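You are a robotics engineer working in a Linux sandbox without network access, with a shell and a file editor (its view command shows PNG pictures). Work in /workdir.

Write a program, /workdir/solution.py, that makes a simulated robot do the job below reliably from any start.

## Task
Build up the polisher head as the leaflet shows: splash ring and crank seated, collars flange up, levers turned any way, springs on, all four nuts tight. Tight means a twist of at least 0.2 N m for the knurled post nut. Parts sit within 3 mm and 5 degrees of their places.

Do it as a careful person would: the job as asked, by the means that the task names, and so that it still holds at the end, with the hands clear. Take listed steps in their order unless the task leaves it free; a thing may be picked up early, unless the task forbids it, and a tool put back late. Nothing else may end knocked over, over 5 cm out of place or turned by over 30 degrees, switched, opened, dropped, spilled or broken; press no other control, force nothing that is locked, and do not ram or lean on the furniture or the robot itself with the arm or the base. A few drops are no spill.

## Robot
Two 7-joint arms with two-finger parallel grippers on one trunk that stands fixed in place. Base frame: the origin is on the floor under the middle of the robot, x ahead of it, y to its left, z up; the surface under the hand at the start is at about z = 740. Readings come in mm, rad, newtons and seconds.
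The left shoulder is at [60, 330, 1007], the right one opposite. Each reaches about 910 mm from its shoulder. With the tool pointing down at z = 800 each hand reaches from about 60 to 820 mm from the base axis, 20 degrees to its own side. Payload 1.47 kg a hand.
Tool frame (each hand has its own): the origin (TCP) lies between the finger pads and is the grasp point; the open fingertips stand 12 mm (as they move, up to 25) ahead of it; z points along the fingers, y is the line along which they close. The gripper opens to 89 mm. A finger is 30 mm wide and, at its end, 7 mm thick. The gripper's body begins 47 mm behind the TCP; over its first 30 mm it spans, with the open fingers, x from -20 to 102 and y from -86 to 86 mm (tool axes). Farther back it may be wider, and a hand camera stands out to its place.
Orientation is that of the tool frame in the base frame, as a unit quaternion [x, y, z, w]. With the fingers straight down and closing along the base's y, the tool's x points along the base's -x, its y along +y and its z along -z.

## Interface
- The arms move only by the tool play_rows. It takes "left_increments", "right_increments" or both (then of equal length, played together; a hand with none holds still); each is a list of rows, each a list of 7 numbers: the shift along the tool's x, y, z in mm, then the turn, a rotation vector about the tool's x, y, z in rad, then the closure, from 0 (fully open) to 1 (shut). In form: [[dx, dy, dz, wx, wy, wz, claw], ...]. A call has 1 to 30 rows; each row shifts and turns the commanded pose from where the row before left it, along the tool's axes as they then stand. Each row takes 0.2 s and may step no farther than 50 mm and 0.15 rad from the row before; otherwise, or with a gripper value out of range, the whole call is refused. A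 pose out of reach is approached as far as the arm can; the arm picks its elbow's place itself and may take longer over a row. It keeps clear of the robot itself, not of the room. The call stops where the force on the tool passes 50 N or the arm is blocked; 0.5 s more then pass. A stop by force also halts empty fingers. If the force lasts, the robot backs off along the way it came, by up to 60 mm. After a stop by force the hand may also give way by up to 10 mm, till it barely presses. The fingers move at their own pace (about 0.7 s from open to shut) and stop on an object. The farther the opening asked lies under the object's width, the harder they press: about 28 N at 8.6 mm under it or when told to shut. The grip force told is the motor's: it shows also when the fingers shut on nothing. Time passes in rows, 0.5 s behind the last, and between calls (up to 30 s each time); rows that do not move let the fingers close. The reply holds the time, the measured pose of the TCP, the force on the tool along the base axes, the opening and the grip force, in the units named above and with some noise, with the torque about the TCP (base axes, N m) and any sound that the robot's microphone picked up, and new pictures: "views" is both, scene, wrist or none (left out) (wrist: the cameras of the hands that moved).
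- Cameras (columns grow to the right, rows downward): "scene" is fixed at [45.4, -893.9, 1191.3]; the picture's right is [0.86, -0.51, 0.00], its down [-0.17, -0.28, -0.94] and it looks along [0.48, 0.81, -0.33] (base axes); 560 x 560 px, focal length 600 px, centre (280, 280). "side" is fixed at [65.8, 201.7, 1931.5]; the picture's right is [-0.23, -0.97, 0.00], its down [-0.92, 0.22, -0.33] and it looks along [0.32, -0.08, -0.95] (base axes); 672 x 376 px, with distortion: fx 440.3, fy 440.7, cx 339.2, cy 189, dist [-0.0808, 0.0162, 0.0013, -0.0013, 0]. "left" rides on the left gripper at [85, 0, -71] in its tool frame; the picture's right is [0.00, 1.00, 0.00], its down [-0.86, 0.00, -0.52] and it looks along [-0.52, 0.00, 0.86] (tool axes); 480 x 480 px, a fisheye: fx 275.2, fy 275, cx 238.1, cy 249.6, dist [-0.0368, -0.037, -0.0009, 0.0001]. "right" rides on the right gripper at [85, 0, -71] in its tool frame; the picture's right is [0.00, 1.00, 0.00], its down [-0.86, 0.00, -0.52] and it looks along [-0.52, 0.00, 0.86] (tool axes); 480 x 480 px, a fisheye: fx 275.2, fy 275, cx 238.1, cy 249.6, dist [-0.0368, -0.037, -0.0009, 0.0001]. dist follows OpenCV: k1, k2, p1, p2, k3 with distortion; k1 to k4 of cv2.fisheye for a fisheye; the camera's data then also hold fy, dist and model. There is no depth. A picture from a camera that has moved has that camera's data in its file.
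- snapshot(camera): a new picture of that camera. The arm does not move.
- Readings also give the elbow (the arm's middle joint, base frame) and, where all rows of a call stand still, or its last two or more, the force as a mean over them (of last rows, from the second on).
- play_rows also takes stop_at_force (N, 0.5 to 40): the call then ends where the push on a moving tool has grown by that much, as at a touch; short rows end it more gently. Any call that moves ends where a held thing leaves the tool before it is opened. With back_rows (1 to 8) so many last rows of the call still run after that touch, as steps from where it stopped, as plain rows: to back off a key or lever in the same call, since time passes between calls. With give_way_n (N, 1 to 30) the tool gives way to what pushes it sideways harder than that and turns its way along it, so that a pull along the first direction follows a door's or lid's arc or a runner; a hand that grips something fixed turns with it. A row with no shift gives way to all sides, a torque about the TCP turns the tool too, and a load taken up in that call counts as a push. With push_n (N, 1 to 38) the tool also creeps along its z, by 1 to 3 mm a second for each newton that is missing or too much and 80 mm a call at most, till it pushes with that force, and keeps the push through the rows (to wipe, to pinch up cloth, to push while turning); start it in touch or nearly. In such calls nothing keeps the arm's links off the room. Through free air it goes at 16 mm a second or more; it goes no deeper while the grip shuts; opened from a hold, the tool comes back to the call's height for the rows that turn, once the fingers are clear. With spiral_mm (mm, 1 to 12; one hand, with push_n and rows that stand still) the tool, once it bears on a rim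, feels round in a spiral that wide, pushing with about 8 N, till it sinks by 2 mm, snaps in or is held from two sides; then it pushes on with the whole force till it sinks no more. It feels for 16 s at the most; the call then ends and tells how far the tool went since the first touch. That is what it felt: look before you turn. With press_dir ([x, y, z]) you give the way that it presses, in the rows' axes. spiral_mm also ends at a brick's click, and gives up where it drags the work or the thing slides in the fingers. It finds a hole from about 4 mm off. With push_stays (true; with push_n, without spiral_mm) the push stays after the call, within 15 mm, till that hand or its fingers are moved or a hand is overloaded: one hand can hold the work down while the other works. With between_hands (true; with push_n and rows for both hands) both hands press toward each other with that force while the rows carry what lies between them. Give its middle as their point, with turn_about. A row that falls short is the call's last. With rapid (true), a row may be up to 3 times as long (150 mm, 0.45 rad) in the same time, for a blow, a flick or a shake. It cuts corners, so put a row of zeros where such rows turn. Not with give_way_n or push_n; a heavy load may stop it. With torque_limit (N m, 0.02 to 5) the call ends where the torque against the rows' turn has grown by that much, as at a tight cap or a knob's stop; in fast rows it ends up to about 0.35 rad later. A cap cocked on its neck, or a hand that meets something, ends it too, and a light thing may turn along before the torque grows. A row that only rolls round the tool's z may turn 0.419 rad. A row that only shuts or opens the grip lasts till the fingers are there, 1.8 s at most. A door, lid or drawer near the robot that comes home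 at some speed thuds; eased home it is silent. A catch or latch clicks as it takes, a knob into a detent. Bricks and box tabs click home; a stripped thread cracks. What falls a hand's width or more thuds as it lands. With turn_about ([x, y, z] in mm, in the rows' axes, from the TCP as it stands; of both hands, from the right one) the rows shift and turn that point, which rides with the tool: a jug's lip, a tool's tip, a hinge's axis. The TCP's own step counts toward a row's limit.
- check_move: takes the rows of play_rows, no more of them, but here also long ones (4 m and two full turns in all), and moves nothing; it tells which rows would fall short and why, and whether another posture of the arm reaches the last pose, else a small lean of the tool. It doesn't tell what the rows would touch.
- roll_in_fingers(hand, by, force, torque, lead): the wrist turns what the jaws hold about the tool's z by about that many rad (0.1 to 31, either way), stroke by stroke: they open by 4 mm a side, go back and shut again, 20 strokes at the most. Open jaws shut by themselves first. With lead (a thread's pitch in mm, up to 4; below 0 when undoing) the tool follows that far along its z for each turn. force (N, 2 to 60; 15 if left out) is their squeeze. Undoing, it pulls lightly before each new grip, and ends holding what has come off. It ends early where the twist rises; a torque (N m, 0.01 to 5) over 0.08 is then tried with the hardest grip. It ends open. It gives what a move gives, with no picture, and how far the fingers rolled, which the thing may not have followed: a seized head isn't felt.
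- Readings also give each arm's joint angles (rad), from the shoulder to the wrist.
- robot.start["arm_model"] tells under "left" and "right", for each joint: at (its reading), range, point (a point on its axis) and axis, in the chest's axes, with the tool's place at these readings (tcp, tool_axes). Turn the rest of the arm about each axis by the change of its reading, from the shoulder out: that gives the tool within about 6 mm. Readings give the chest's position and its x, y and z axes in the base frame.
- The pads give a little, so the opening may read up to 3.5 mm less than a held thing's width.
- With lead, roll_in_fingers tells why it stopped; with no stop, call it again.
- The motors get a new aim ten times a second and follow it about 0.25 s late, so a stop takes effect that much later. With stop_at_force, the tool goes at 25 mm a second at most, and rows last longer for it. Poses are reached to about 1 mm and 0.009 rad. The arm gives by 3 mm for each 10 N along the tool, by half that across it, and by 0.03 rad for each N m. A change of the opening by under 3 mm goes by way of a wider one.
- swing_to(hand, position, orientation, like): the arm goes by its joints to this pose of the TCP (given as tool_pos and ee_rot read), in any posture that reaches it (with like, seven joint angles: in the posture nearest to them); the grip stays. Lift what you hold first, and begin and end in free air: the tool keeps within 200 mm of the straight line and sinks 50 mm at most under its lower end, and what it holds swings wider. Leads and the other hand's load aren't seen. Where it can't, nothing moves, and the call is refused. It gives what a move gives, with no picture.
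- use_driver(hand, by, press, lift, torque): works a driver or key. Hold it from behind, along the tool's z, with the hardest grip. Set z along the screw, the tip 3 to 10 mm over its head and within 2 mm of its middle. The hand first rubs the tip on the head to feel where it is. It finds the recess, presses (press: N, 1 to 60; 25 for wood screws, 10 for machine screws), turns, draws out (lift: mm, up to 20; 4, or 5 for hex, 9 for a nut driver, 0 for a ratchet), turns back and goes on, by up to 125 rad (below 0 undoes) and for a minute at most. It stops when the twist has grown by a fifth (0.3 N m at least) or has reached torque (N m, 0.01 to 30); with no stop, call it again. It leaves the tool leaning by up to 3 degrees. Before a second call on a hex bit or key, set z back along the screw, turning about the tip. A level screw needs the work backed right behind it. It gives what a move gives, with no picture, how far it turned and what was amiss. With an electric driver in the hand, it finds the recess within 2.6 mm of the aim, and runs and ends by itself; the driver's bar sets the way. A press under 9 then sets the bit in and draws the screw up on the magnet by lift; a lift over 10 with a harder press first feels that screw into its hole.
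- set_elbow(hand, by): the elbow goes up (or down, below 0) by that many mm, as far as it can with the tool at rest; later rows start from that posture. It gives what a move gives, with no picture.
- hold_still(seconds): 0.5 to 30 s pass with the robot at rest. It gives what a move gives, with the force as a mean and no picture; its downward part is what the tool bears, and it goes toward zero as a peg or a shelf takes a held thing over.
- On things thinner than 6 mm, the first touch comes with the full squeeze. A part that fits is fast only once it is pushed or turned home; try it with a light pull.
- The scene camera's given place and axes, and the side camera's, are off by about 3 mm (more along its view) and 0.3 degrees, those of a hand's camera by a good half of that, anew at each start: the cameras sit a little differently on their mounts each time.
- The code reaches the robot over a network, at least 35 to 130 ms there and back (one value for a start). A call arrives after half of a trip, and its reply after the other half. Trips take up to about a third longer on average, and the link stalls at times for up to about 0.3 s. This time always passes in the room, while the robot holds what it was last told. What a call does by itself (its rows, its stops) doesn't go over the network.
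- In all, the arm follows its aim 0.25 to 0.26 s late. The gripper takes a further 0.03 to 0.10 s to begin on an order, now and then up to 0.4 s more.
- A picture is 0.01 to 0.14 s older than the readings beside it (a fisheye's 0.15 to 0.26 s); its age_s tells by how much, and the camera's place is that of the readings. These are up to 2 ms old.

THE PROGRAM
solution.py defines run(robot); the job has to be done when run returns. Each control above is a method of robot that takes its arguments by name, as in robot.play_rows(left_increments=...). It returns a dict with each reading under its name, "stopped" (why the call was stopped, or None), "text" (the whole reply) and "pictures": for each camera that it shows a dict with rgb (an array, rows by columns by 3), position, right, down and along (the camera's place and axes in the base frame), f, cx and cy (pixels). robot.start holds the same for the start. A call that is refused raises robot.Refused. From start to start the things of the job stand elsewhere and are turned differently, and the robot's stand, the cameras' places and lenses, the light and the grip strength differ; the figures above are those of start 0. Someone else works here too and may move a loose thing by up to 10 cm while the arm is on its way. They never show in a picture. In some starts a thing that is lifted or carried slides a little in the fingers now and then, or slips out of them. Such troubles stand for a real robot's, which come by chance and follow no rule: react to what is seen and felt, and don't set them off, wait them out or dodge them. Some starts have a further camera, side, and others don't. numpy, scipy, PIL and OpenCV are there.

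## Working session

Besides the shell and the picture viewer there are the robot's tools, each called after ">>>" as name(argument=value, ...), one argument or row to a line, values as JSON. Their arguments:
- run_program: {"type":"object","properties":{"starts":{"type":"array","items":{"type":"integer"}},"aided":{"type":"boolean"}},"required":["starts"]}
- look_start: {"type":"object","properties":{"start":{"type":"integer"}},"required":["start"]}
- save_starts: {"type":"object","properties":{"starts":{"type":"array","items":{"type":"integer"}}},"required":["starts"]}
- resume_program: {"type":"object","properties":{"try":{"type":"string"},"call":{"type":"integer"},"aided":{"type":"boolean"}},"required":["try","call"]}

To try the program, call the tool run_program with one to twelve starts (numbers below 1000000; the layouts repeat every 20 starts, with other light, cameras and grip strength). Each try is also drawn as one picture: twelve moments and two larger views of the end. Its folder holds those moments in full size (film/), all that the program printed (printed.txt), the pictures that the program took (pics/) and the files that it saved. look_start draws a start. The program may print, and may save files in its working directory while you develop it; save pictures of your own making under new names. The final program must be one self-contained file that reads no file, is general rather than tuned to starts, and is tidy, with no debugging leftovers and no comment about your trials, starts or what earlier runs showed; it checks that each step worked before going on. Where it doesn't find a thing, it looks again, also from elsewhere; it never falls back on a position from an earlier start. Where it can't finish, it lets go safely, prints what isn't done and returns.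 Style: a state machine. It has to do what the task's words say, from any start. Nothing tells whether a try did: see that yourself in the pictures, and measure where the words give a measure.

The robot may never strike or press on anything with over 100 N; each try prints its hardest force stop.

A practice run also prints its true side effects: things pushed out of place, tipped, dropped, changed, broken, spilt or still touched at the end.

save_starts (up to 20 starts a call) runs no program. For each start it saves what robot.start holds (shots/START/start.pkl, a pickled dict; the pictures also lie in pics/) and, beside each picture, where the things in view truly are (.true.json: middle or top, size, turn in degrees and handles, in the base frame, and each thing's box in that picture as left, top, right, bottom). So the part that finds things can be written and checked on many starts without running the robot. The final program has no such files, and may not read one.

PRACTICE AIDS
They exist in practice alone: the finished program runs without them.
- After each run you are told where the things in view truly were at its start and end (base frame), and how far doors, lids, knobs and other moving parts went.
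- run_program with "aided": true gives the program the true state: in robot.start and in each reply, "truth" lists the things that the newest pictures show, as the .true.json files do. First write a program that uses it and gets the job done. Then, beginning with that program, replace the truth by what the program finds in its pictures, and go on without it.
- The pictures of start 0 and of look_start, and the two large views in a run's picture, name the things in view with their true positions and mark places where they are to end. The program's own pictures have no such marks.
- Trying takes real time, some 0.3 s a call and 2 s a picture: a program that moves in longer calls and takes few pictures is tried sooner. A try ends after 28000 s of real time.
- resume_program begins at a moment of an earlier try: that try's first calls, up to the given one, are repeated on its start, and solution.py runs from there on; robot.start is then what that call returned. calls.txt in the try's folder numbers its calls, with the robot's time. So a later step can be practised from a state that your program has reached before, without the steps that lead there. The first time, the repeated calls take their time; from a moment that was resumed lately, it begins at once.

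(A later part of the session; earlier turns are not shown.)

```bash
cd /workdir; cat src/a_base.py src/b_view.py src/c_fixtures.py
```

```text
"""Builds up the polisher head: ring, crank, collars, levers, springs, nuts.

Lengths are in mm, angles in degrees unless named otherwise, and poses are in the base frame.
"""
import functools
import itertools
from dataclasses import dataclass

import cv2
import numpy as np
from scipy.optimize import least_squares
from scipy.spatial import ConvexHull, cKDTree
from scipy.spatial.transform import Rotation

# Dimensions of the bench and the fixtures on it.
BENCH = 740.0
PLATE_TOP, PLATE_HALF = 786.0, 113.0
BOSS_TOP, BOSS_RADIUS, STUB_TOP = 792.0, 48.0, 802.0
POST_TIP, POST_OFFSET, POST_RADIUS = 866.5, 94.0, 6.0
STRIP_TOP, STRIP_HALF = 752.0, (25.0, 135.0)
PEG_TOP, PEG_RADIUS, PEG_OFFSETS = 768.0, 5.0, (-105.0, -35.0, 35.0, 105.0)
LEAFLET_HALF, LEAFLET_DEPTH, LEAFLET_HEIGHT = 212.0, 170.0, 295.0

UP = np.array([0.0, 0.0, 1.0])
DOWN = np.diag([-1.0, 1.0, -1.0])


# ---------------------------------------------------------------- geometry

def turn(axis, degrees):
    """Rotation matrix about 'x', 'y' or 'z'."""
    return Rotation.from_euler(axis, degrees, degrees=True).as_matrix()


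def unit(v):
    v = np.asarray(v, float)
    return v / (np.linalg.norm(v, axis=-1, keepdims=True) + 1e-12)


def heading(v):
    return float(np.degrees(np.arctan2(v[1], v[0])))


def wrap(degrees):
    return (degrees + 180.0) % 360.0 - 180.0


def angle_between(a, b):
    return float(np.degrees(np.arccos(np.clip(unit(a) @ unit(b), -1.0, 1.0))))


def tipped(a, b):
    """The least rotation that takes direction a to direction b."""
    return Rotation.from_rotvec(unit(np.cross(a, b)) * angle_between(a, b), degrees=True).as_matrix()


def flat_distance(a, b):
    return float(np.hypot(a[0] - b[0], a[1] - b[1]))


class Pose:
    """A position p and a rotation R."""

    def __init__(self, p=(0.0, 0.0, 0.0), R=None):
        self.p = np.array(p, float)
        self.R = np.eye(3) if R is None else np.array(R, float)

    def __matmul__(self, other):
        return Pose(self.apply(other.p), self.R @ other.R)

    def apply(self, points):
        return np.asarray(points, float) @ self.R.T + self.p

    def local(self, points):
        return (np.asarray(points, float) - self.p) @ self.R

    def inverse(self):
        return Pose(-self.p @ self.R, self.R.T)

    def shifted(self, by):
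        return Pose(self.p + by, self.R)

    def backed(self, distance):
        """A tool pose drawn back along its fingers."""
        return self.shifted(-distance * self.R[:, 2])

    def at_height(self, z):
        return Pose([self.p[0], self.p[1], z], self.R)

    @property
    def tilt(self):
        return angle_between(self.R[:, 2], UP)

    @property
    def yaw(self):
        return heading(self.R[:, 0])


def circle(radius, z, count=48, centre=(0.0, 0.0)):
    """Points and tangents of a level circle."""
    a = (np.arange(count) + 0.5) * 2 * np.pi / count
    points = np.stack([centre[0] + radius * np.cos(a), centre[1] + radius * np.sin(a), np.full(count, z)], 1)
    return points, np.stack([-np.sin(a), np.cos(a), np.zeros(count)], 1)


def segment(a, b, count):
    """Points and tangents of a straight edge."""
    return np.linspace(a, b, count), np.tile(unit(np.subtract(b, a)), (count, 1))


def joined(*curves):
    return tuple(np.concatenate(column) for column in zip(*curves))


def box_corners(half_x, half_y, z0, z1):
    return np.array(list(itertools.product((-half_x, half_x), (-half_y, half_y), (z0, z1))))


def drum_corners(radius, z0, z1, centre=(0.0, 0.0)):
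    return np.concatenate([circle(1.04 * radius, z, 12, centre)[0] for z in (z0, z1)])


def sheet(corner, side_a, side_b, step):
    """A grid of points on a parallelogram."""
    a, b = (np.linspace(0, 1, int(np.linalg.norm(side) / step) + 2)[:, None] * side for side in (side_a, side_b))
    return (np.asarray(corner) + a[:, None] + b).reshape(-1, 3)


def block(half_x, half_y, z0, z1, step):
    """A grid of points on the top and the sides of a box."""
    x, y, z = np.diag([2 * half_x, 2 * half_y, z0 - z1])
    corner = np.array([-half_x, -half_y, z1])
    return np.concatenate([sheet(corner + offset, a, b, step)
                           for offset, a, b in ((0, x, y), (0, x, z), (y, x, z), (0, y, z), (x, y, z))])


def pin(radius, z0, z1, centre):
    """Points on an upright pin."""
    return np.concatenate([circle(radius, z, 8, centre)[0] for z in np.arange(z1, z0, -4.0)])


# ---------------------------------------------------------------- pictures

def ramp(value, low, high):
    return np.clip((value - low) / (high - low), 0.0, 1.0)


def lookup(image, uv, interpolation=cv2.INTER_LINEAR):
    """Samples an image at an array of pixel positions; outside it reads zero."""
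    flat = np.ascontiguousarray(uv, np.float32).reshape(-1, 2)
    padded = np.concatenate([flat, np.zeros((-len(flat) % 1024, 2), np.float32)]).reshape(-1, 1024, 2)
    values = cv2.remap(image, padded, None, interpolation)
    return values.reshape((-1,) + image.shape[2:])[:len(flat)].reshape(uv.shape[:-1] + image.shape[2:])


def grown(mask, pixels):
    return cv2.dilate(np.uint8(mask), cv2.getStructuringElement(cv2.MORPH_ELLIPSE, (2 * pixels + 1,) * 2)) > 0


def fingertip(gap):
    """How far the fingertips stand ahead of the TCP at this opening."""
    return float(np.interp(gap, [0, 20, 40, 56, 70, 80, 89], [24.5, 24.6, 23.5, 21.6, 18.8, 15.8, 12.0]))


class View:
    """A hand camera's fisheye picture, with its colours sorted against the green mat."""

    def __init__(self, picture, tool, gap, mount_error=(0.0, 0.0, 0.0)):
        self.rgb = picture["rgb"]
        self.tool, self.gap = tool, gap
        u, _, vt = np.linalg.svd(np.array([picture["right"], picture["down"], picture["along"]], float).T)
        self.pose = Pose(np.array(picture["position"], float) + tool.R @ mount_error, u @ vt)
        self.focal = np.array([picture["f"], picture.get("fy", picture["f"])], np.float32)
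        self.centre = np.array([picture["cx"], picture["cy"]], np.float32)
        self.dist = [float(k) for k in picture["dist"]]

    def _spread(self, theta):
        k, t2 = self.dist, np.minimum(theta * theta, 1.4)
        return 1 + t2 * (k[0] + t2 * (k[1] + t2 * (k[2] + t2 * k[3])))

    def pixels(self, q):
        """The pixels of points given in the camera's frame."""
        r = np.sqrt(q[..., 0] ** 2 + q[..., 1] ** 2) + 1e-6
        theta = np.arctan2(r, q[..., 2])
        return q[..., :2] * (theta * self._spread(theta) / r)[..., None] * self.focal + self.centre

    def project(self, points):
        return self.pixels(self.pose.local(points))

    def point_at(self, uv, z):
        """Where the ray through a pixel is at height z (one height or several)."""
        offset = (np.asarray(uv) - self.centre) / self.focal
        theta = radius = np.linalg.norm(offset)
        for _ in range(8):
            theta = radius / self._spread(theta)
        ray = self.pose.R @ np.r_[unit(offset) * np.sin(theta), np.cos(theta)]
        return self.pose.p + np.multiply.outer((z - self.pose.p[2]) / min(ray[2], -1e-3), ray)

    def mask_of(self, bodies, grow=0):
        """The pixels that convex bodies, each given by its corners, cover."""
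        mask = np.zeros(self.rgb.shape[:2], np.uint8)
        for corners in bodies:
            triangles = corners[ConvexHull(corners).simplices]
            steps = int(np.ptp(corners, axis=0).max() / 25) + 1
            outlines = np.linspace(triangles, np.roll(triangles, -1, 1), steps, endpoint=False, axis=2)
            for outline in np.round(self.project(outlines)).astype(np.int32):
                cv2.fillPoly(mask, [outline.reshape(-1, 2)], 1)
        return grown(mask, grow)

    def lit(self):
        """1 inside the lens circle and above the gripper's body."""
        rows, columns = np.indices(self.rgb.shape[:2]) - self.centre[::-1, None, None]
        return np.float32((np.hypot(columns, rows) < 0.97 * self.focal[0]) & (rows < 0.55 * self.focal[1]))

    def fingers(self, grow):
        half, tip = self.gap / 2, fingertip(self.gap)
        return self.mask_of([self.tool.apply(box_corners(half_x, (y1 - y0) / 2, z0, z1) + [0, side * (half + (y0 + y1) / 2), 0])
                             for side in (-1, 1) for half_x, y0, y1, z0, z1 in (
                                 (15, 0, 7.5, tip - 40, tip - 0.5), (11, 0, 15, tip - 52, tip - 10),
                                 (11, 0, 45, tip - 64, tip - 45))], grow)

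    def clear(self):
        """1 where the room is seen: inside the lens circle and not behind the gripper."""
        return self.lit * ~self.fingers(2)

    def _tints(self):
        """Log ratios of red and of blue to green, less those of the mat."""
        rgb = cv2.GaussianBlur(np.float32(self.rgb), (0, 0), 0.5) + 4
        red, blue = np.log(rgb[..., 0] / rgb[..., 1]), np.log(rgb[..., 2] / rgb[..., 1])
        green = (red < -0.25) & (blue < 0.05) & (blue > -0.35) & (rgb[..., 1] > 45) & (self.clear > 0)
        mat = [np.median(c[green]) for c in (red, blue)] if green.sum() > 300 else [-0.46, -0.13]
        return red - mat[0], blue - mat[1]

    def colour(self, name):
        """How much each pixel looks like mat, grey, wood, brass or blue (0 to 1)."""
        red, blue = self._tints
        cool = blue - 0.37 * red
        if name == "mat":
            return (1 - ramp(red, 0.1, 0.3)) * (1 - ramp(np.abs(blue), 0.1, 0.22))
        if name == "grey":
            return ramp(red, 0.08, 0.34) * ramp(cool, -0.2, -0.1) * (1 - ramp(cool, 0.14, 0.26))
        if name == "blue":
            return ramp(cool, 0.12, 0.36)
        brass = 1 - ramp(blue - 0.14 * ramp(np.float32(self.rgb[..., 1]), 215, 250), -0.3, -0.14)
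        return brass if name == "brass" else ramp(red, 0.3, 0.5) * (1 - ramp(cool, -0.2, -0.1)) * (1 - brass)

    def evidence(self, name, within=1.0):
        """From -1 (not that colour) to 1 (that colour); 0 where nothing can be told."""
        return np.float32((2 * self.colour(name) - 1) * self.clear * within)

    def slopes(self):
        """The structure tensor (xx, xy, yy) of the picture's brightness steps."""
        image = cv2.GaussianBlur(np.sqrt(np.float32(self.rgb)), (0, 0), 0.6)
        dx, dy = (cv2.Scharr(image, -1, *order, scale=1 / 32) for order in ((1, 0), (0, 1)))
        return np.stack([(a * b).sum(2) for a, b in ((dx, dx), (dx, dy), (dy, dy))], -1)

    def find_edges(self, points, tangents, reach):
        """Looks across the projected curve for the strongest colour step near each of its points.

        Returns the pixels found, the directions searched and the strength of each step.
        """
        uv = self.project(points)
        along = unit(self.project(points + 0.1 * tangents) - uv)
        across = np.stack([along[:, 1], -along[:, 0]], 1)
        steps = np.arange(-reach - 1, reach + 1.01, 0.5)
        profile = lookup(np.float32(self.rgb), uv[:, None] + across[:, None] * steps[:, None], cv2.INTER_CUBIC)
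        slope, steps = np.linalg.norm(profile[:, 2:] - profile[:, :-2], axis=2), steps[1:-1]
        best = np.argmax((slope * np.exp(-0.5 * (steps / reach) ** 2))[:, 1:-1], 1) + 1
        before, peak, after = (slope[np.arange(len(best)), best + i] for i in (-1, 0, 1))
        shift = steps[best] + 0.5 * np.clip(0.5 * (before - after) / np.minimum(before - 2 * peak + after, -1e-6), -1, 1)
        return uv + across * shift[:, None], across, peak


def fit_edges(views, curves, start, sigma, reaches=(4, 3, 2, 2), masked=True):
    """Adjusts parameters until model curves lie on the edges in the pictures.

    curves(x, view) gives the points and tangents; sigma says how far each parameter is expected
    to be from start. Returns the parameters and the share of points that lie on an edge.
    """
    start = x = np.array(start, float)
    share = 0.0
    for reach in reaches:
        found = []
        for view in views:
            points, tangents = curves(x, view)
            uv, across, strength = view.find_edges(points, tangents, reach)
            seen = lookup(view.clear, uv) > 0.5 if masked else np.ones(len(uv), bool)
            found.append((view, uv, across, ramp(strength, 4, 14) * seen, seen))

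        def misses(x):
            return np.concatenate([((v.project(curves(x, v)[0]) - uv) * across).sum(1) for v, uv, across, _, _ in found])

        weight = np.concatenate([f[3] for f in found])
        x = least_squares(lambda x: np.r_[misses(x) * weight, 0.5 * (x - start) / sigma], x,
                          loss="soft_l1", f_scale=0.3, x_scale=sigma, max_nfev=12).x
        seen = np.concatenate([f[4] for f in found])
        share = float(((np.abs(misses(x)) < 1.0) & (weight > 0.4)).sum() / max(seen.sum(), 0.4 * len(seen)))
    return x, share


# ---------------------------------------------------------------- finding the fixtures

def mount_error(views):
    """How far a hand camera sits from its stated place (tool axes), from the open fingers' outline."""
    points, tangents = joined(*[segment(*np.array(ends) * [1, side, 1], count) for side in (-1, 1) for ends, count in (
        (((11, 44.35, 10.8), (-11, 44.35, 10.8)), 14),
        (((-14.6, 44.35, 8), (-14.6, 44.35, -16)), 14),
        (((15, 47.3, 10.5), (15, 50.3, 10.5)), 10),
        (((15, 51.8, 10), (15, 51.8, 3)), 10))])

    def curves(x, view):
        return view.tool.apply(points - x), tangents @ view.tool.R.T

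    return fit_edges(views, curves, np.zeros(3), np.full(3, 3.0), reaches=(9, 7, 4, 2, 2), masked=False)


class Chart:
    """The bench seen from straight above, at one height."""

    CELL = 4.0
    X, Y = np.meshgrid(np.arange(120.0, 1000.0, CELL), np.arange(-800.0, 900.0, CELL), indexing="ij")

    def __init__(self, views, z, colours):
        """Each colour's layer runs from -1 (not shown there) to 1 (shown); it is 0 where no view sees."""
        self.points = np.stack([self.X, self.Y, np.full_like(self.X, z)], -1)
        shown, seen = dict.fromkeys(colours, 0.0), 0.01
        for view in views:
            uv, weight = view.project(self.points), unit(view.pose.p - self.points)[..., 2] ** 4
            seen = seen + weight * lookup(view.clear, uv)
            for colour in colours:
                shown[colour] = shown[colour] + weight * lookup(view.evidence(colour), uv)
        self.layers = {colour: np.float32(shown[colour] / seen) for colour in colours}

    def best_match(self, stencils, reach, yaws, allowed=True):
        """The level pose at which stencils {colour: weight(x, y)} fit best, and how well (-1 to 1)."""
        cells = int(reach / self.CELL)
        offsets = self.CELL * np.stack(np.mgrid[-cells:cells + 1, -cells:cells + 1], -1)
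        best = (None, -np.inf)
        for yaw in yaws:
            x, y = np.moveaxis(offsets @ turn("z", yaw)[:2, :2], -1, 0)
            kernels = {colour: np.float32(stencil(x, y)) for colour, stencil in stencils.items()}
            score = sum(cv2.filter2D(self.layers[colour], -1, kernel / kernel.sum(), borderType=cv2.BORDER_CONSTANT)
                        for colour, kernel in kernels.items()) * allowed / len(kernels)
            cell = np.unravel_index(np.argmax(score), score.shape)
            if score[cell] > best[1]:
                best = (Pose(self.points[cell], turn("z", yaw)), float(score[cell]))
        return best


def band(value, low, high):
    return (value > low) & (value < high)


def find_plate(views):
    """The plate's pose (at the middle of its top), to a few mm."""
    def edge(x, y):
        return np.maximum(np.abs(x), np.abs(y)) - PLATE_HALF

    pose, score = Chart(views, PLATE_TOP, ("grey", "mat")).best_match(
        {"grey": lambda x, y: band(edge(x, y), -40, 0), "mat": lambda x, y: band(edge(x, y), 0, 15)},
        190, np.arange(-45, 45, 3.0))
    return pose if score > 0.5 else None


def refine_plate(views, plate):
    """The plate's exact pose from its four edges; None if they are not where expected."""
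    def curves(x, _):
        half = PLATE_HALF + x[3]
        points, tangents = joined(*[segment(*np.array([[half, -70, 0], [half, 70, 0]]) @ turn("z", a), 30)
                                    for a in (0, 90, 180, 270)])
        R = turn("z", x[2])
        return points @ R.T + [x[0], x[1], PLATE_TOP], tangents @ R.T

    x, share = fit_edges(views, curves, [*plate.p[:2], plate.yaw, 0], [5, 5, 3, 0.5], reaches=(9, 5, 3, 2))
    return Pose([x[0], x[1], PLATE_TOP], turn("z", x[2])) if share > 0.5 else None


def find_strip(views):
    """The wooden peg strip's pose (at the middle of its top); None if there is none."""
    def edge(x, y):
        return np.maximum(np.abs(x) - STRIP_HALF[0], np.abs(y) - STRIP_HALF[1])

    strip, score = Chart(views, STRIP_TOP, ("wood", "mat")).best_match(
        {"wood": lambda x, y: edge(x, y) < 0, "mat": lambda x, y: band(edge(x, y), 0, 15)}, 160, np.arange(-90, 90, 3.0))
    if score < 0.4:
        return None

    def curves(x, view):
        pose, parts = Pose([x[0], x[1], STRIP_TOP], turn("z", x[2])), []
        eye = Pose(strip.p, strip.R).local(view.pose.p)
        for axis, side in itertools.product((0, 1), (-1, 1)):
            ends = np.zeros((2, 3))
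            ends[:, axis], ends[:, 1 - axis] = side * STRIP_HALF[axis], np.array([-0.9, 0.9]) * STRIP_HALF[1 - axis]
            ends[:, 2] = BENCH - STRIP_TOP if side * eye[axis] > STRIP_HALF[axis] else 0
            parts.append(segment(*pose.apply(ends), 24 - 14 * axis))
        return joined(*parts)

    near = sorted(views, key=lambda v: np.linalg.norm(v.pose.p - strip.p))[:3]
    x, _ = fit_edges(near, curves, [*strip.p[:2], strip.yaw], [3, 3, 1.5], reaches=(5, 3, 2))
    return Pose([x[0], x[1], STRIP_TOP], turn("z", x[2]))


def find_leaflet(chart, plate):
    """The pose of the middle of the leaflet's lower edge, x pointing behind it; None if there is none."""
    pose, score = chart.best_match(
        {"grey": lambda x, y: band(x, 0, 16) & (np.abs(y) < LEAFLET_HALF),
         "mat": lambda x, y: band(x, -16, 0) & (np.abs(y) < LEAFLET_HALF)
         | band(x, -16, 20) & band(np.abs(y) - LEAFLET_HALF, 8, 50)},
        280, np.arange(-30, 30, 1.0), chart.X > plate.p[0] + PLATE_HALF)
    return pose if score > 0.4 else None


def find_outline(chart):
    """The corners of the green mat."""
    _, labels, stats, _ = cv2.connectedComponentsWithStats(np.uint8(chart.layers["mat"] > 0.5), connectivity=4)
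    points = chart.points[labels == 1 + np.argmax(stats[1:, cv2.CC_STAT_AREA])]
    return points[ConvexHull(points[:, :2]).vertices]
```

```bash
cd /workdir; cat src/d_parts.py src/e_bench.py
```

```text
# ---------------------------------------------------------------- the parts

def lathe(profile, step, frame=Pose()):
    """Points, normals and areas on the surface that a profile of (radius, z) corners sweeps about z."""
    bands = []
    for (r0, z0), (r1, z1) in zip(profile, profile[1:]):
        length = np.hypot(r1 - r0, z1 - z0)
        rows = max(1, round(length / step))
        for t in (np.arange(rows) + 0.5) / rows:
            radius = r0 + t * (r1 - r0)
            count = max(6, int(2 * np.pi * radius / step))
            points, tangents = circle(radius, z0 + t * (z1 - z0), count)
            normals = (np.cross(tangents, UP) * (z0 - z1) + UP * (r1 - r0)) / length
            bands.append((frame.apply(points), normals @ frame.R.T, np.full(count, 2 * np.pi * radius * length / rows / count)))
    return joined(*bands)


def slab(half_x, half_y, half_z, step, frame):
    """Points, normals and areas on the faces of a box."""
    half, faces = np.array([half_x, half_y, half_z]), []
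    for axis, side in itertools.product(range(3), (-1, 1)):
        counts = np.maximum(1, np.round(2 * half / step)).astype(int)
        ticks = [[side * h] if i == axis else (2 * (np.arange(n) + 0.5) / n - 1) * h for i, (h, n) in enumerate(zip(half, counts))]
        points = np.array(list(itertools.product(*ticks)))
        faces.append((frame.apply(points), np.tile(side * frame.R[:, axis], (len(points), 1)),
                      np.full(len(points), 4 * half.prod() / half[axis] / len(points))))
    return joined(*faces)


def rim(radius, z, facing, centre=(0.0, 0.0)):
    """Points, tangents, face normals and lengths along a sharp circular edge of a face that looks up or down."""
    count = int(np.clip(4 * radius, 16, 90))
    points, tangents = circle(radius, z, count, centre)
    return points, tangents, np.tile(facing * UP, (count, 1)), np.full(count, 2 * np.pi * radius / count)


def flank(profile, frame=Pose()):
    """Axis points, directions, radii, flares and lengths along a round body whose two outlines show."""
    pieces = []
    for (r0, z0), (r1, z1) in zip(profile, profile[1:]):
        length = np.hypot(r1 - r0, z1 - z0)
        count = int(length / 2) + 1
        t = (np.arange(count) + 0.5) / count
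        pieces.append((frame.apply(np.outer(z0 + t * (z1 - z0), UP)), np.tile(frame.R[:, 2], (count, 1)), r0 + t * (r1 - r0),
                       np.full(count, (r1 - r0) / (z1 - z0)), np.full(count, length / count)))
    return joined(*pieces)


@dataclass(eq=False)
class Kind:
    """A kind of part. Its frame sits in the middle of its top face, with z up its bore."""

    name: str
    count: int
    colour: str
    mirrors: bool          # polished: faces that reflect the bench do not show its colour
    radius: float
    height: float
    skin: tuple            # surface points, normals, areas
    rims: tuple
    flanks: tuple
    bodies: list           # corners of convex pieces that cover it
    core: tuple            # bore, radius, bottom and top of the tube that hides the rest from view
    rests: list            # (roll, pitch) in which it may lie; the first is the upright one
    keyed: bool            # its turn about z shows
    seat: float            # height of its top face when assembled
    width: float           # between the fingers
    depth: float           # how far the fingertips reach below its top face


def round_kind(name, count, colour, mirrors, profile, step, rims, rests, seat, width, depth):
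    """A part turned from a profile of (radius, z) corners, which runs outward along its top and down."""
    radius, height = max(r for r, _ in profile), -min(z for _, z in profile)
    walls = [(a, b) for a, b in zip(profile, profile[1:]) if a[0] == b[0] and a[1] > b[1]]
    widest = next(wall for wall in walls if wall[0][0] == radius)
    return Kind(name, count, colour, mirrors, radius, height, lathe(profile, step), joined(*[rim(*r) for r in rims]),
                joined(*map(flank, walls)), [drum_corners(radius, -height, 0)],
                (profile[0][0], radius, widest[1][1], widest[0][1]), rests, False, seat, width, depth)


def ring_kind():
    ring = round_kind("splash ring", 1, "grey", False, [(50, -13), (86, -13), (86, 0), (90, 0), (90, -16), (50, -16)], 6.0,
                      [(90, 0, 1), (50, -13, 1), (90, -16, -1), (50, -16, -1)], [(0, 0)], PLATE_TOP + 16, 8.0, 11.0)
    ring.core = (0.0, 0.0, -1.0, 0.0)
    return ring


def crank_kind():
    throw = (7.0, 0.0)
    crank = round_kind("crank", 1, "brass", False, [(0, 0), (27.2, 0), (28, -0.8), (28, -15), (0, -15)], 2.8,
                       [(27.5, -0.4, 1), (5.6, 11.6, 1, throw), (27.5, -14.6, -1)],
                       [(0, 0), (0, 90), (0, 180)], BOSS_TOP + 15, 56.0, 9.0)
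    points, normals, areas = lathe([(0, 12), (5.2, 12)], 1.5, Pose([*throw, 0]))
    crank.skin = joined(crank.skin, (points, normals, -3 * areas))   # the steel pin counts against brass
    centres, along, radii, flares, lengths = flank([(6, 11), (6, 0.5)], Pose([*throw, 0]))
    crank.flanks = joined(crank.flanks, (centres, along, radii, flares, 4 * lengths))
    crank.bodies.append(drum_corners(6, 0, 12, throw))
    crank.keyed = True
    return crank


HANDLE = Pose([10, 0, -6.5], turn("y", 83))
HANDLE_PROFILE = [(0, 50.5), (4.2, 48.5), (6.6, 44), (7.0, 39), (3.3, 10), (3.3, 2)]


def lever_kind():
    lever = round_kind("lever", 4, "grey", True, [(6.5, 0), (12, 0), (12, -18), (6.5, -18)], 2.2,
                       [(12, 0, 1), (6.5, 0, 1), (12, -18, -1), (6.5, -18, -1)],
                       [(0, 13), (0, 0), (0, -13)] + [(roll, 0) for roll in (-90, -60, -30, 30, 60, 90, 180)],
                       PLATE_TOP + 49, 24.0, 13.0)
    tab = Pose(R=turn("z", 151)) @ Pose([19, 0, -16.5])
    lever.skin = joined(lever.skin, lathe(HANDLE_PROFILE, 2.2, HANDLE), slab(7.4, 4.5, 1.5, 2.2, tab))
    lever.flanks = joined(lever.flanks, flank(HANDLE_PROFILE, HANDLE))
    lever.bodies += [HANDLE.apply(np.concatenate([circle(r + 0.5, z, 8)[0] for r, z in HANDLE_PROFILE])),
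                     tab.apply(box_corners(7.4, 4.5, -1.5, 1.5))]
    lever.keyed = True
    return lever


RING, CRANK, LEVER = ring_kind(), crank_kind(), lever_kind()
COLLAR = round_kind("collar", 4, "grey", True, [(6.5, 0), (16, 0), (16, -4), (13.3, -4), (13.3, -30), (6.5, -30)], 2.4,
                    [(16, 0, 1), (6.5, 0, 1), (13.3, -30, -1), (6.5, -30, -1)], [(0, 0), (0, 95), (0, 180)],
                    PLATE_TOP + 30, 32.0, 11.0)
SPRING = round_kind("spring", 4, "blue", False, [(7.5, 0), (10.2, 0), (10.2, -18), (7.5, -18), (7.5, 0)], 1.9,
                    [(10.2, -1, 1), (10.2, -17, -1)], [(0, 0), (0, 90)], LEVER.seat + 18, 21.0, 14.5)
NUT = round_kind("nut", 4, "brass", False, [(4.5, 0), (11.5, 0), (13.5, -2), (13.5, -16), (4.5, -16), (4.5, 0)], 2.1,
                 [(13.3, -2, 1), (4.5, 0, 1), (13.3, -14, -1), (4.5, -16, -1)], [(0, 0), (0, 90)], SPRING.seat + 16, 26.5, 12.5)
KINDS = [RING, CRANK, COLLAR, LEVER, SPRING, NUT]


@dataclass(eq=False)
class Part:
    kind: Kind
    pose: Pose
    seen_from: float = np.inf      # distance of the camera that measured the pose
    inspected: bool = False        # its tilt and height are known from two close views
    failures: float = 0.0
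    bad_grips: tuple = ()          # rotations of the tool with which it could not be picked up

    @property
    def points(self):
        return self.pose.apply(self.kind.skin[0])

    @property
    def bodies(self):
        return [self.pose.apply(corners) for corners in self.kind.bodies]


# ---------------------------------------------------------------- matching a part to pictures

EDGE_WEIGHT = 5.0      # mm² of matching colour that one mm of sharp edge is worth


def hidden(kind, points, rays):
    """Whether the part's core lies between these points and the camera."""
    bore, radius, bottom, top = kind.core
    climb = np.where(np.abs(rays[..., 2]) < 1e-4, 1e-4, rays[..., 2])
    a, b = (bottom + 0.3 - points[..., 2]) / climb, (top - 0.3 - points[..., 2]) / climb
    enter, leave = np.maximum(np.minimum(a, b), 0), np.maximum(a, b)
    x, y, dx, dy = points[..., 0], points[..., 1], rays[..., 0], rays[..., 1]
    nearest = np.clip(-(x * dx + y * dy) / (dx * dx + dy * dy + 1e-6), enter, leave)
    inmost, outmost = ((x + t * dx) ** 2 + (y + t * dy) ** 2 for t in (nearest, leave))
    return (leave > enter) & (inmost < max(radius - 0.4, 0) ** 2) & (outmost > (bore + 0.4) ** 2)


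def dot(a, b):
    return np.einsum("...i,...i->...", a, b)


class Matcher:
    """Scores many poses of one kind of part against one view, by its colour's area and by its edges."""

    def __init__(self, kind, view, evidence, near):
        self.kind, self.view, self.evidence = kind, view, evidence
        self.range = float(np.linalg.norm(view.pose.p - near))

    def _frames(self, P, R):
        """For each pose: the camera's place in the part's frame, and the part's axes in the camera's."""
        camera = self.view.pose
        return np.float32(np.einsum("hji,hj->hi", R, camera.p - P))[:, None], np.float32(R.transpose(0, 2, 1) @ camera.R)

    def shown(self, P, R, subset=slice(None)):
        """The pixels of the surface points and the area in which each shows the part's colour."""
        points, normals, areas = (np.float32(column[subset]) for column in self.kind.skin)
        eye, axes = self._frames(P, R)
        rays = eye - points
        squares = dot(rays, rays)
        rays /= np.sqrt(squares)[..., None]
        facing = np.maximum(dot(rays, normals), 0)
        weight = facing * areas * (self.range ** 2 / squares) * ~hidden(self.kind, points, rays)
        if self.kind.mirrors:
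            up = np.float32(R[:, 2])
            weight *= ramp(2 * facing * (up @ normals.T) - dot(rays, up[:, None]), -0.25, 0.1)
        return self.view.pixels((points - eye) @ axes), weight

    def colour_score(self, P, R, subset=slice(None)):
        uv, weight = self.shown(P, R, subset)
        return (weight * lookup(self.evidence, uv)).sum(1)

    def outline(self, P, R):
        """The pixels of the part's edges, their directions and the length that each stands for."""
        eye, axes = self._frames(P, R)
        points, tangents, normals, lengths = map(np.float32, self.kind.rims)
        weight = lengths * ramp(dot(unit(eye - points), normals), 0.0, 0.3)
        curves = [np.broadcast_arrays(points, tangents, weight[..., None])]
        centres, along, radii, flares, lengths = map(np.float32, self.kind.flanks)
        across = np.cross(along, unit(eye - centres))
        weight = 0.5 * lengths * np.linalg.norm(across, axis=-1)
        for side in (unit(across), -unit(across)):
            curves.append(np.broadcast_arrays(centres + radii[:, None] * side, along + flares[:, None] * side, weight[..., None]))
        points, tangents, weight = (np.concatenate(column, 1) for column in zip(*curves))
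        uv = self.view.pixels((points - eye) @ axes)
        heading = unit(self.view.pixels((points + 0.2 * tangents - eye) @ axes) - uv)
        return uv, heading, weight[..., 0] * ~hidden(self.kind, points, unit(eye - points)) * lookup(self.view.clear, uv)

    def edge_score(self, P, R):
        uv, along, weight = self.outline(P, R)
        xx, xy, yy = np.moveaxis(lookup(self.view.slopes, uv, cv2.INTER_CUBIC), -1, 0)
        dx, dy = along[..., 0], along[..., 1]
        step = np.sqrt(np.maximum(xx * dy * dy - 2 * xy * dx * dy + yy * dx * dx - 0.3 * (xx + yy), 0))
        return EDGE_WEIGHT * (weight * (step / (step + 0.8) - 0.15)).sum(1)

    def scorer(self, pose):
        """A score function for poses near this one."""
        points, normals, _ = self.kind.skin
        front = dot(unit(pose.local(self.view.pose.p) - points), normals) > -0.25
        terms = [self.edge_score]
        if self.evidence is not None:
            terms.append(functools.partial(self.colour_score, subset=front))
        return lambda P, R: sum(term(P, R) for term in terms)

    def sharpness(self, pose):
        """How clearly the part's edges show at this pose (0 to about 0.6)."""
        P, R = pose.p[None], pose.R[None]
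        return float(self.edge_score(P, R)[0] / EDGE_WEIGHT / (self.outline(P, R)[2].sum() + 1))

    def agreement(self, pose):
        """The share of the part that can be judged in this view, and how well its colour is found there (-1 to 1)."""
        uv, weight = self.shown(pose.p[None], pose.R[None])
        weight = np.maximum(weight, 0)
        judged = float((weight * lookup(np.float32(self.evidence != 0), uv)).sum())
        return judged / (float(weight.sum()) + 1e-6), float((weight * lookup(self.evidence, uv)).sum()) / (judged + 1e-6)


def part_matcher(kind, view, pose):
    """A matcher for a part in the fingers or on the head, where grey and polished things show no telling colour."""
    return Matcher(kind, view, view.evidence(kind.colour) if kind in (SPRING, NUT) else None, pose.p)


def refine(matchers, pose, sigma, axes=np.eye(3), stiffness=0.5, rounds=14):
    """Searches near a pose for the best match; returns the pose and its score.

    sigma gives the expected shifts (mm) along, and turns (degrees) about, the three axes; zero fixes one.
    """
    sigma = np.array(sigma, float)
    free = np.flatnonzero(sigma)
    scorers = [matcher.scorer(pose) for matcher in matchers]
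    random, batch = np.random.default_rng(0), 10 * len(free)

    def poses(x):
        full = np.zeros((len(x), 6))
        full[:, free] = x * sigma[free]
        return pose.p + full[:, :3] @ axes.T, Rotation.from_rotvec(full[:, 3:] @ axes.T, degrees=True).as_matrix() @ pose.R

    def scores(x):
        return sum(scorer(*poses(x)) for scorer in scorers) - stiffness * (x * x).sum(1)

    mean, spread = np.zeros(len(free)), np.eye(len(free))
    weights = np.log(batch // 4 + 0.5) - np.log(np.arange(batch // 4) + 1)
    weights /= weights.sum()
    for _ in range(rounds):
        steps = random.multivariate_normal(np.zeros(len(free)), spread, batch)
        steps[0] = 0
        best = steps[np.argsort(-scores(mean + steps))[:len(weights)]]
        mean, spread = mean + weights @ best, 0.45 * spread + 0.55 * (best.T * weights) @ best
    P, R = poses(mean[None])
    return Pose(P[0], R[0]), float(scores(mean[None])[0])


def shows(view, part):
    """Whether the view shows a part on the head where it should be."""
    matcher = part_matcher(part.kind, view, part.pose)
    fits = [refine([matcher], part.pose.shifted(rise * UP), [0.5, 0.5, 1.5, 0, 0, 4 * part.kind.keyed], stiffness=1.0, rounds=8)
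            for rise in (0, 6, 12)]
    pose, _ = max(fits, key=lambda fit: fit[1])
    return abs(pose.p[2] - part.pose.p[2]) < 3.5 and matcher.sharpness(pose) > 0.15


def resting_poses(matcher, pixel, support):
    """Every way the part may lie on a support so that its coloured area is centred on this pixel."""
    kind, view = matcher.kind, matcher.view
    options = [(index, turn("z", yaw) @ turn("y", pitch) @ turn("x", roll))
               for index, (roll, pitch) in enumerate(kind.rests)
               for yaw in (range(0, 360, 15) if kind.keyed or pitch % 180 else [0])]
    R = np.array([rotation for _, rotation in options])
    heights = support - (R[:, 2] @ kind.skin[0].T).min(1)
    P = view.point_at(pixel, heights)
    weight = np.maximum(matcher.shown(P, R, slice(None, None, 3))[1], 0) + 1e-6
    centroids = np.einsum("hij,hj->hi", R, weight @ kind.skin[0][::3] / weight.sum(1, keepdims=True))
    return np.array([index for index, _ in options]), view.point_at(pixel, heights + centroids[:, 2]) - centroids, R


def identify(matchers, pixel, supports):
    """The best pose for a part seen round this pixel of the first view, and its score.

    One view only tells the resting poses apart; with more the pose is free.
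    """
    kind = matchers[0].kind
    rests, P, R = joined(*[resting_poses(matchers[0], pixel, z) for z in supports])
    if len(matchers) > 1:
        rests, P, R = joined(*[(rests, P + [x, y, 0], R) for x, y in itertools.product((-6, 0, 6), repeat=2)])
    rough = sum(matcher.colour_score(P, R, slice(None, None, 3)) for matcher in matchers)
    order = list(np.argsort(-rough))
    tried = {next(i for i in order if rests[i] == rest) for rest in [0, *list(dict.fromkeys(rests[order]))[:len(matchers) + 1]]}
    results = []
    for i in tried:
        yaw = 8 if kind.keyed or kind.rests[rests[i]][1] % 180 else 0
        sigma = [3, 3, 3, 10, 10, yaw] if len(matchers) > 1 else [3, 3, 0, 0, 0, yaw]
        pose, score = refine(matchers, Pose(P[i], R[i]), sigma, rounds=8 + 4 * len(matchers))
        results.append((pose, score * (1.0 if rests[i] == 0 else 0.9 if kind is LEVER or len(matchers) > 1 else 0.75)))
    return max(results, key=lambda result: result[1])


# ---------------------------------------------------------------- what is on the bench

def middle_of(kind):
    return (kind.skin[0].min(0) + kind.skin[0].max(0)) / 2


def pads(pose, offsets):
    return [pose.apply([x, y, 0])[:2] for x, y in offsets]


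class Bench:
    """The fixtures, the loose parts and the parts already in place."""

    def __init__(self, plate, strip, leaflet, outline):
        self.plate, self.strip, self.leaflet, self.outline = plate, strip, leaflet, outline
        self.loose, self.placed = [], []

    @property
    def posts(self):
        return pads(self.plate, itertools.product((-POST_OFFSET, POST_OFFSET), repeat=2))

    @property
    def pegs(self):
        return pads(self.strip, [(0, y) for y in PEG_OFFSETS]) if self.strip else []

    def seats(self, kind):
        """The places of this kind that are still empty."""
        centres = self.posts if kind.count == 4 else [self.plate.p[:2]]
        return [Pose([*centre, kind.seat], self.plate.R) for centre in centres
                if not any(part.kind is kind and flat_distance(part.pose.p, centre) < 20 for part in self.placed)]

    def supports(self, point):
        """The heights on which a part near this point may rest."""
        if self.strip and np.all(np.abs(self.strip.local(point)[:2]) < np.add(STRIP_HALF, 20)):
            return [BENCH, STRIP_TOP]
        return [BENCH]

    def fixture_points(self):
        clouds = [self.plate.apply(block(PLATE_HALF + 2, PLATE_HALF + 2, BENCH - PLATE_TOP, 0, 6.0)),
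                  self.plate.apply(lathe([(0, BOSS_TOP - PLATE_TOP), (BOSS_RADIUS, BOSS_TOP - PLATE_TOP)], 6.0)[0]),
                  pin(7, BOSS_TOP, STUB_TOP, self.plate.p[:2])]
        clouds += [pin(POST_RADIUS, PLATE_TOP, POST_TIP, post) for post in self.posts]
        clouds += [pin(PEG_RADIUS, STRIP_TOP, PEG_TOP, peg) for peg in self.pegs]
        if self.strip:
            clouds.append(self.strip.apply(block(*STRIP_HALF, BENCH - STRIP_TOP, 0, 4.0)))
        if self.leaflet:
            half, slope, back = LEAFLET_HALF + 8, [LEAFLET_DEPTH, 0, LEAFLET_HEIGHT], [LEAFLET_DEPTH, 0, 0]
            clouds.append(self.leaflet.apply(sheet([-8, -half, 0], slope, [0, 2 * half, 0], 7.0)))
            sides = [sheet([-8, y, 0], back, [0, 0, LEAFLET_HEIGHT], 7.0) for y in (-half, half)]
            clouds += [self.leaflet.apply(p[p[:, 2] * LEAFLET_DEPTH < (p[:, 0] + 8) * LEAFLET_HEIGHT]) for p in sides]
        return np.concatenate(clouds)

    def obstacles(self, without=None):
        """Points on everything but one part."""
        return np.concatenate([self.fixture_points()] + [part.points[::2] for part in self.loose + self.placed if part is not without])

    def free_spots(self, part):
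        """Points on the mat with room for this part, and how much room each has to spare."""
        spots = sheet([*self.outline.min(0)[:2], BENCH], *np.diag(np.ptp(self.outline, axis=0))[:2], 15.0)
        sides = ConvexHull(self.outline[:, :2]).equations
        inside = -(spots[:, :2] @ sides[:, :2].T + sides[:, 2]).max(1)
        room = np.minimum(cKDTree(self.obstacles(part)[:, :2]).query(spots[:, :2])[0], inside)
        spare = room - np.linalg.norm(part.kind.skin[0][:, :2] - middle_of(part.kind)[:2], axis=1).max()
        return spots[spare > 15], spare[spare > 15]

    # Finding the loose parts.

    def searchable(self, view, pegs=True):
        """For each colour, the pixels where it can only belong to a loose part."""
        room = ~view.mask_of([np.concatenate([self.outline, self.outline - UP])])
        known = [body for part in self.placed if part.kind is not RING for body in part.bodies]
        if self.leaflet:
            wedge = [(x, y, z) for y in (-LEAFLET_HALF - 8, LEAFLET_HALF + 8) for x, z in (
                (-5, 0), (LEAFLET_DEPTH + 30, 0), (LEAFLET_DEPTH + 30, LEAFLET_HEIGHT + 60))]
            known.append(self.leaflet.apply(wedge))
        coloured = ~grown(room | view.mask_of(known), 3)
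        steel = [self.plate.apply(box_corners(PLATE_HALF + 2, PLATE_HALF + 2, BENCH - PLATE_TOP, 0))]
        steel += [drum_corners(POST_RADIUS + 1, PLATE_TOP, POST_TIP, post) for post in self.posts]
        steel += [drum_corners(PEG_RADIUS + 1, STRIP_TOP, PEG_TOP, peg) for peg in self.pegs if pegs]
        return {"blue": coloured, "brass": coloured.copy(), "grey": coloured & ~view.mask_of(steel, 2)}

    def update(self, view, held=None):
        """Checks the known parts against a view, forgets those that are gone and adds new ones."""
        free = self.searchable(view)

        def explain(part, margin=3):
            cover = view.mask_of(part.bodies, margin)
            for mask in free.values():
                mask &= ~cover

        if held:
            explain(held, 12)
        for part in sorted(self.loose, key=lambda part: np.linalg.norm(part.pose.p - view.pose.p)):
            if steepness(view, part.pose.p) > 0.55 and not self.confirm(part, view, free[part.kind.colour]):
                self.loose.remove(part)
            else:
                explain(part)
        for colour, mask in free.items():
            for _ in range(2):
                new = [part for part in map(functools.partial(self.recognise, view, colour, mask), blobs(view, colour, mask)) if part]
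                for part in new:
                    self.add(part)
                    explain(part)
                if not new:
                    break

    def forget(self, view):
        """Drops what is known of the parts that this view shows well, so that they are judged anew."""
        self.loose = [part for part in self.loose if steepness(view, part.pose.p) < 0.7
                      or lookup(view.clear, view.project(part.points)).min() < 0.5]

    def confirm(self, part, view, mask):
        """Measures a known part again; False if the view shows that it is not there."""
        matcher = Matcher(part.kind, view, view.evidence(part.kind.colour, mask), part.pose.p)
        judged, agreement = matcher.agreement(part.pose)
        if judged < 0.7 or (agreement > 0.2 and matcher.range > max(part.seen_from, 200)):
            return True
        pose, _ = refine([matcher], part.pose, [2, 2, 0, 0, 0, 4 * (part.kind.keyed or part.pose.tilt > 45)], rounds=10)
        if matcher.agreement(pose)[1] < 0.2:
            return matcher.range > 1.5 * part.seen_from and agreement > -0.6
        part.pose, part.seen_from = pose, matcher.range
        return True

    def recognise(self, view, colour, mask, blob):
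        """The part that best explains a blob of this colour; None if none does or too little of it is in view."""
        pixel, point, area = blob
        evidence, best = view.evidence(colour, mask), (None, 0.0)
        for kind in KINDS:
            matcher = Matcher(kind, view, evidence, point)
            if kind.colour != colour or not 0.2 < area / (np.pi * kind.radius ** 2 * (1 + kind.keyed)) < 3.5:
                continue
            pose, score = identify([matcher], pixel, self.supports(point))
            judged, agreement = matcher.agreement(pose)
            if agreement > 0.35 and score > best[1]:
                best = (Part(kind, pose, matcher.range) if judged > 0.7 else None, score)
        return best[0]

    def inspect(self, part, views):
        """Finds a part's full pose from two views; False if they do not both show it."""
        matchers, middle = [], part.points.mean(0)
        for view in views:
            others = view.mask_of([body for other in self.loose if other is not part for body in other.bodies], 1)
            mask = self.searchable(view, pegs=False)[part.kind.colour] & ~others
            matchers.append(Matcher(part.kind, view, view.evidence(part.kind.colour, mask), middle))
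        near = [blob for blob in blobs(view, part.kind.colour, mask) if flat_distance(blob[1], middle) < 35]
        if not near:
            return False
        pixel = np.average([blob[0] for blob in near], 0, [blob[2] for blob in near])
        pose, _ = identify(matchers[::-1], pixel, self.supports(middle))
        if min(matcher.agreement(pose)[1] for matcher in matchers) < 0.4:
            return False
        part.pose, part.seen_from, part.inspected = self.settled(part.kind, pose), matchers[0].range, True
        return True

    def settled(self, kind, pose):
        """The pose with what is known of how parts rest: on a support, and square if nearly so."""
        for roll, pitch in kind.rests[:1] if kind is LEVER else kind.rests:
            rest = turn("y", pitch) @ turn("x", roll)
            if angle_between(pose.R[2], rest[2]) < (5 if kind is LEVER else 20):
                pose = Pose(pose.p, tipped(pose.R @ rest[2], UP) @ pose.R)
        lowest = pose.apply(kind.skin[0])[:, 2].min()
        support = min(self.supports(pose.p), key=lambda z: abs(z - lowest))
        return pose.shifted((support - lowest) * UP) if abs(support - lowest) < 4 else pose

    def add(self, new):
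        """Adds a part; of two that are in the same place, the one seen from nearer is kept."""
        middle = new.points.mean(0)
        twins = [part for part in self.loose if part.kind.colour == new.kind.colour
                 and flat_distance(part.points.mean(0), middle) < 0.6 * (part.kind.radius + new.kind.radius)]
        if all(twin.seen_from > new.seen_from for twin in twins):
            self.loose = [part for part in self.loose if part not in twins] + [new]


def steepness(view, point):
    """The sine of the camera's elevation over a point."""
    return float(unit(view.pose.p - point)[2])


def blobs(view, colour, mask):
    """Pixel, place and area (mm², as the camera faces it) of each patch of a colour."""
    shown = view.evidence(colour, mask) > 0.2
    shown = cv2.morphologyEx(np.uint8(shown), cv2.MORPH_OPEN, np.ones((2, 2), np.uint8)) > 0
    count, labels = cv2.connectedComponents(np.uint8(grown(shown, 2)))
    found = []
    for label in range(1, count):
        rows, columns = np.nonzero(shown & (labels == label))
        pixel = np.array([columns.mean(), rows.mean()])
        point = view.point_at(pixel, BENCH + 15)
        area = len(rows) * (np.linalg.norm(point - view.pose.p) / view.focal[0]) ** 2
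        if area > 60 and steepness(view, point) > 0.55:
            found.append((pixel, point, area))
    return found
```

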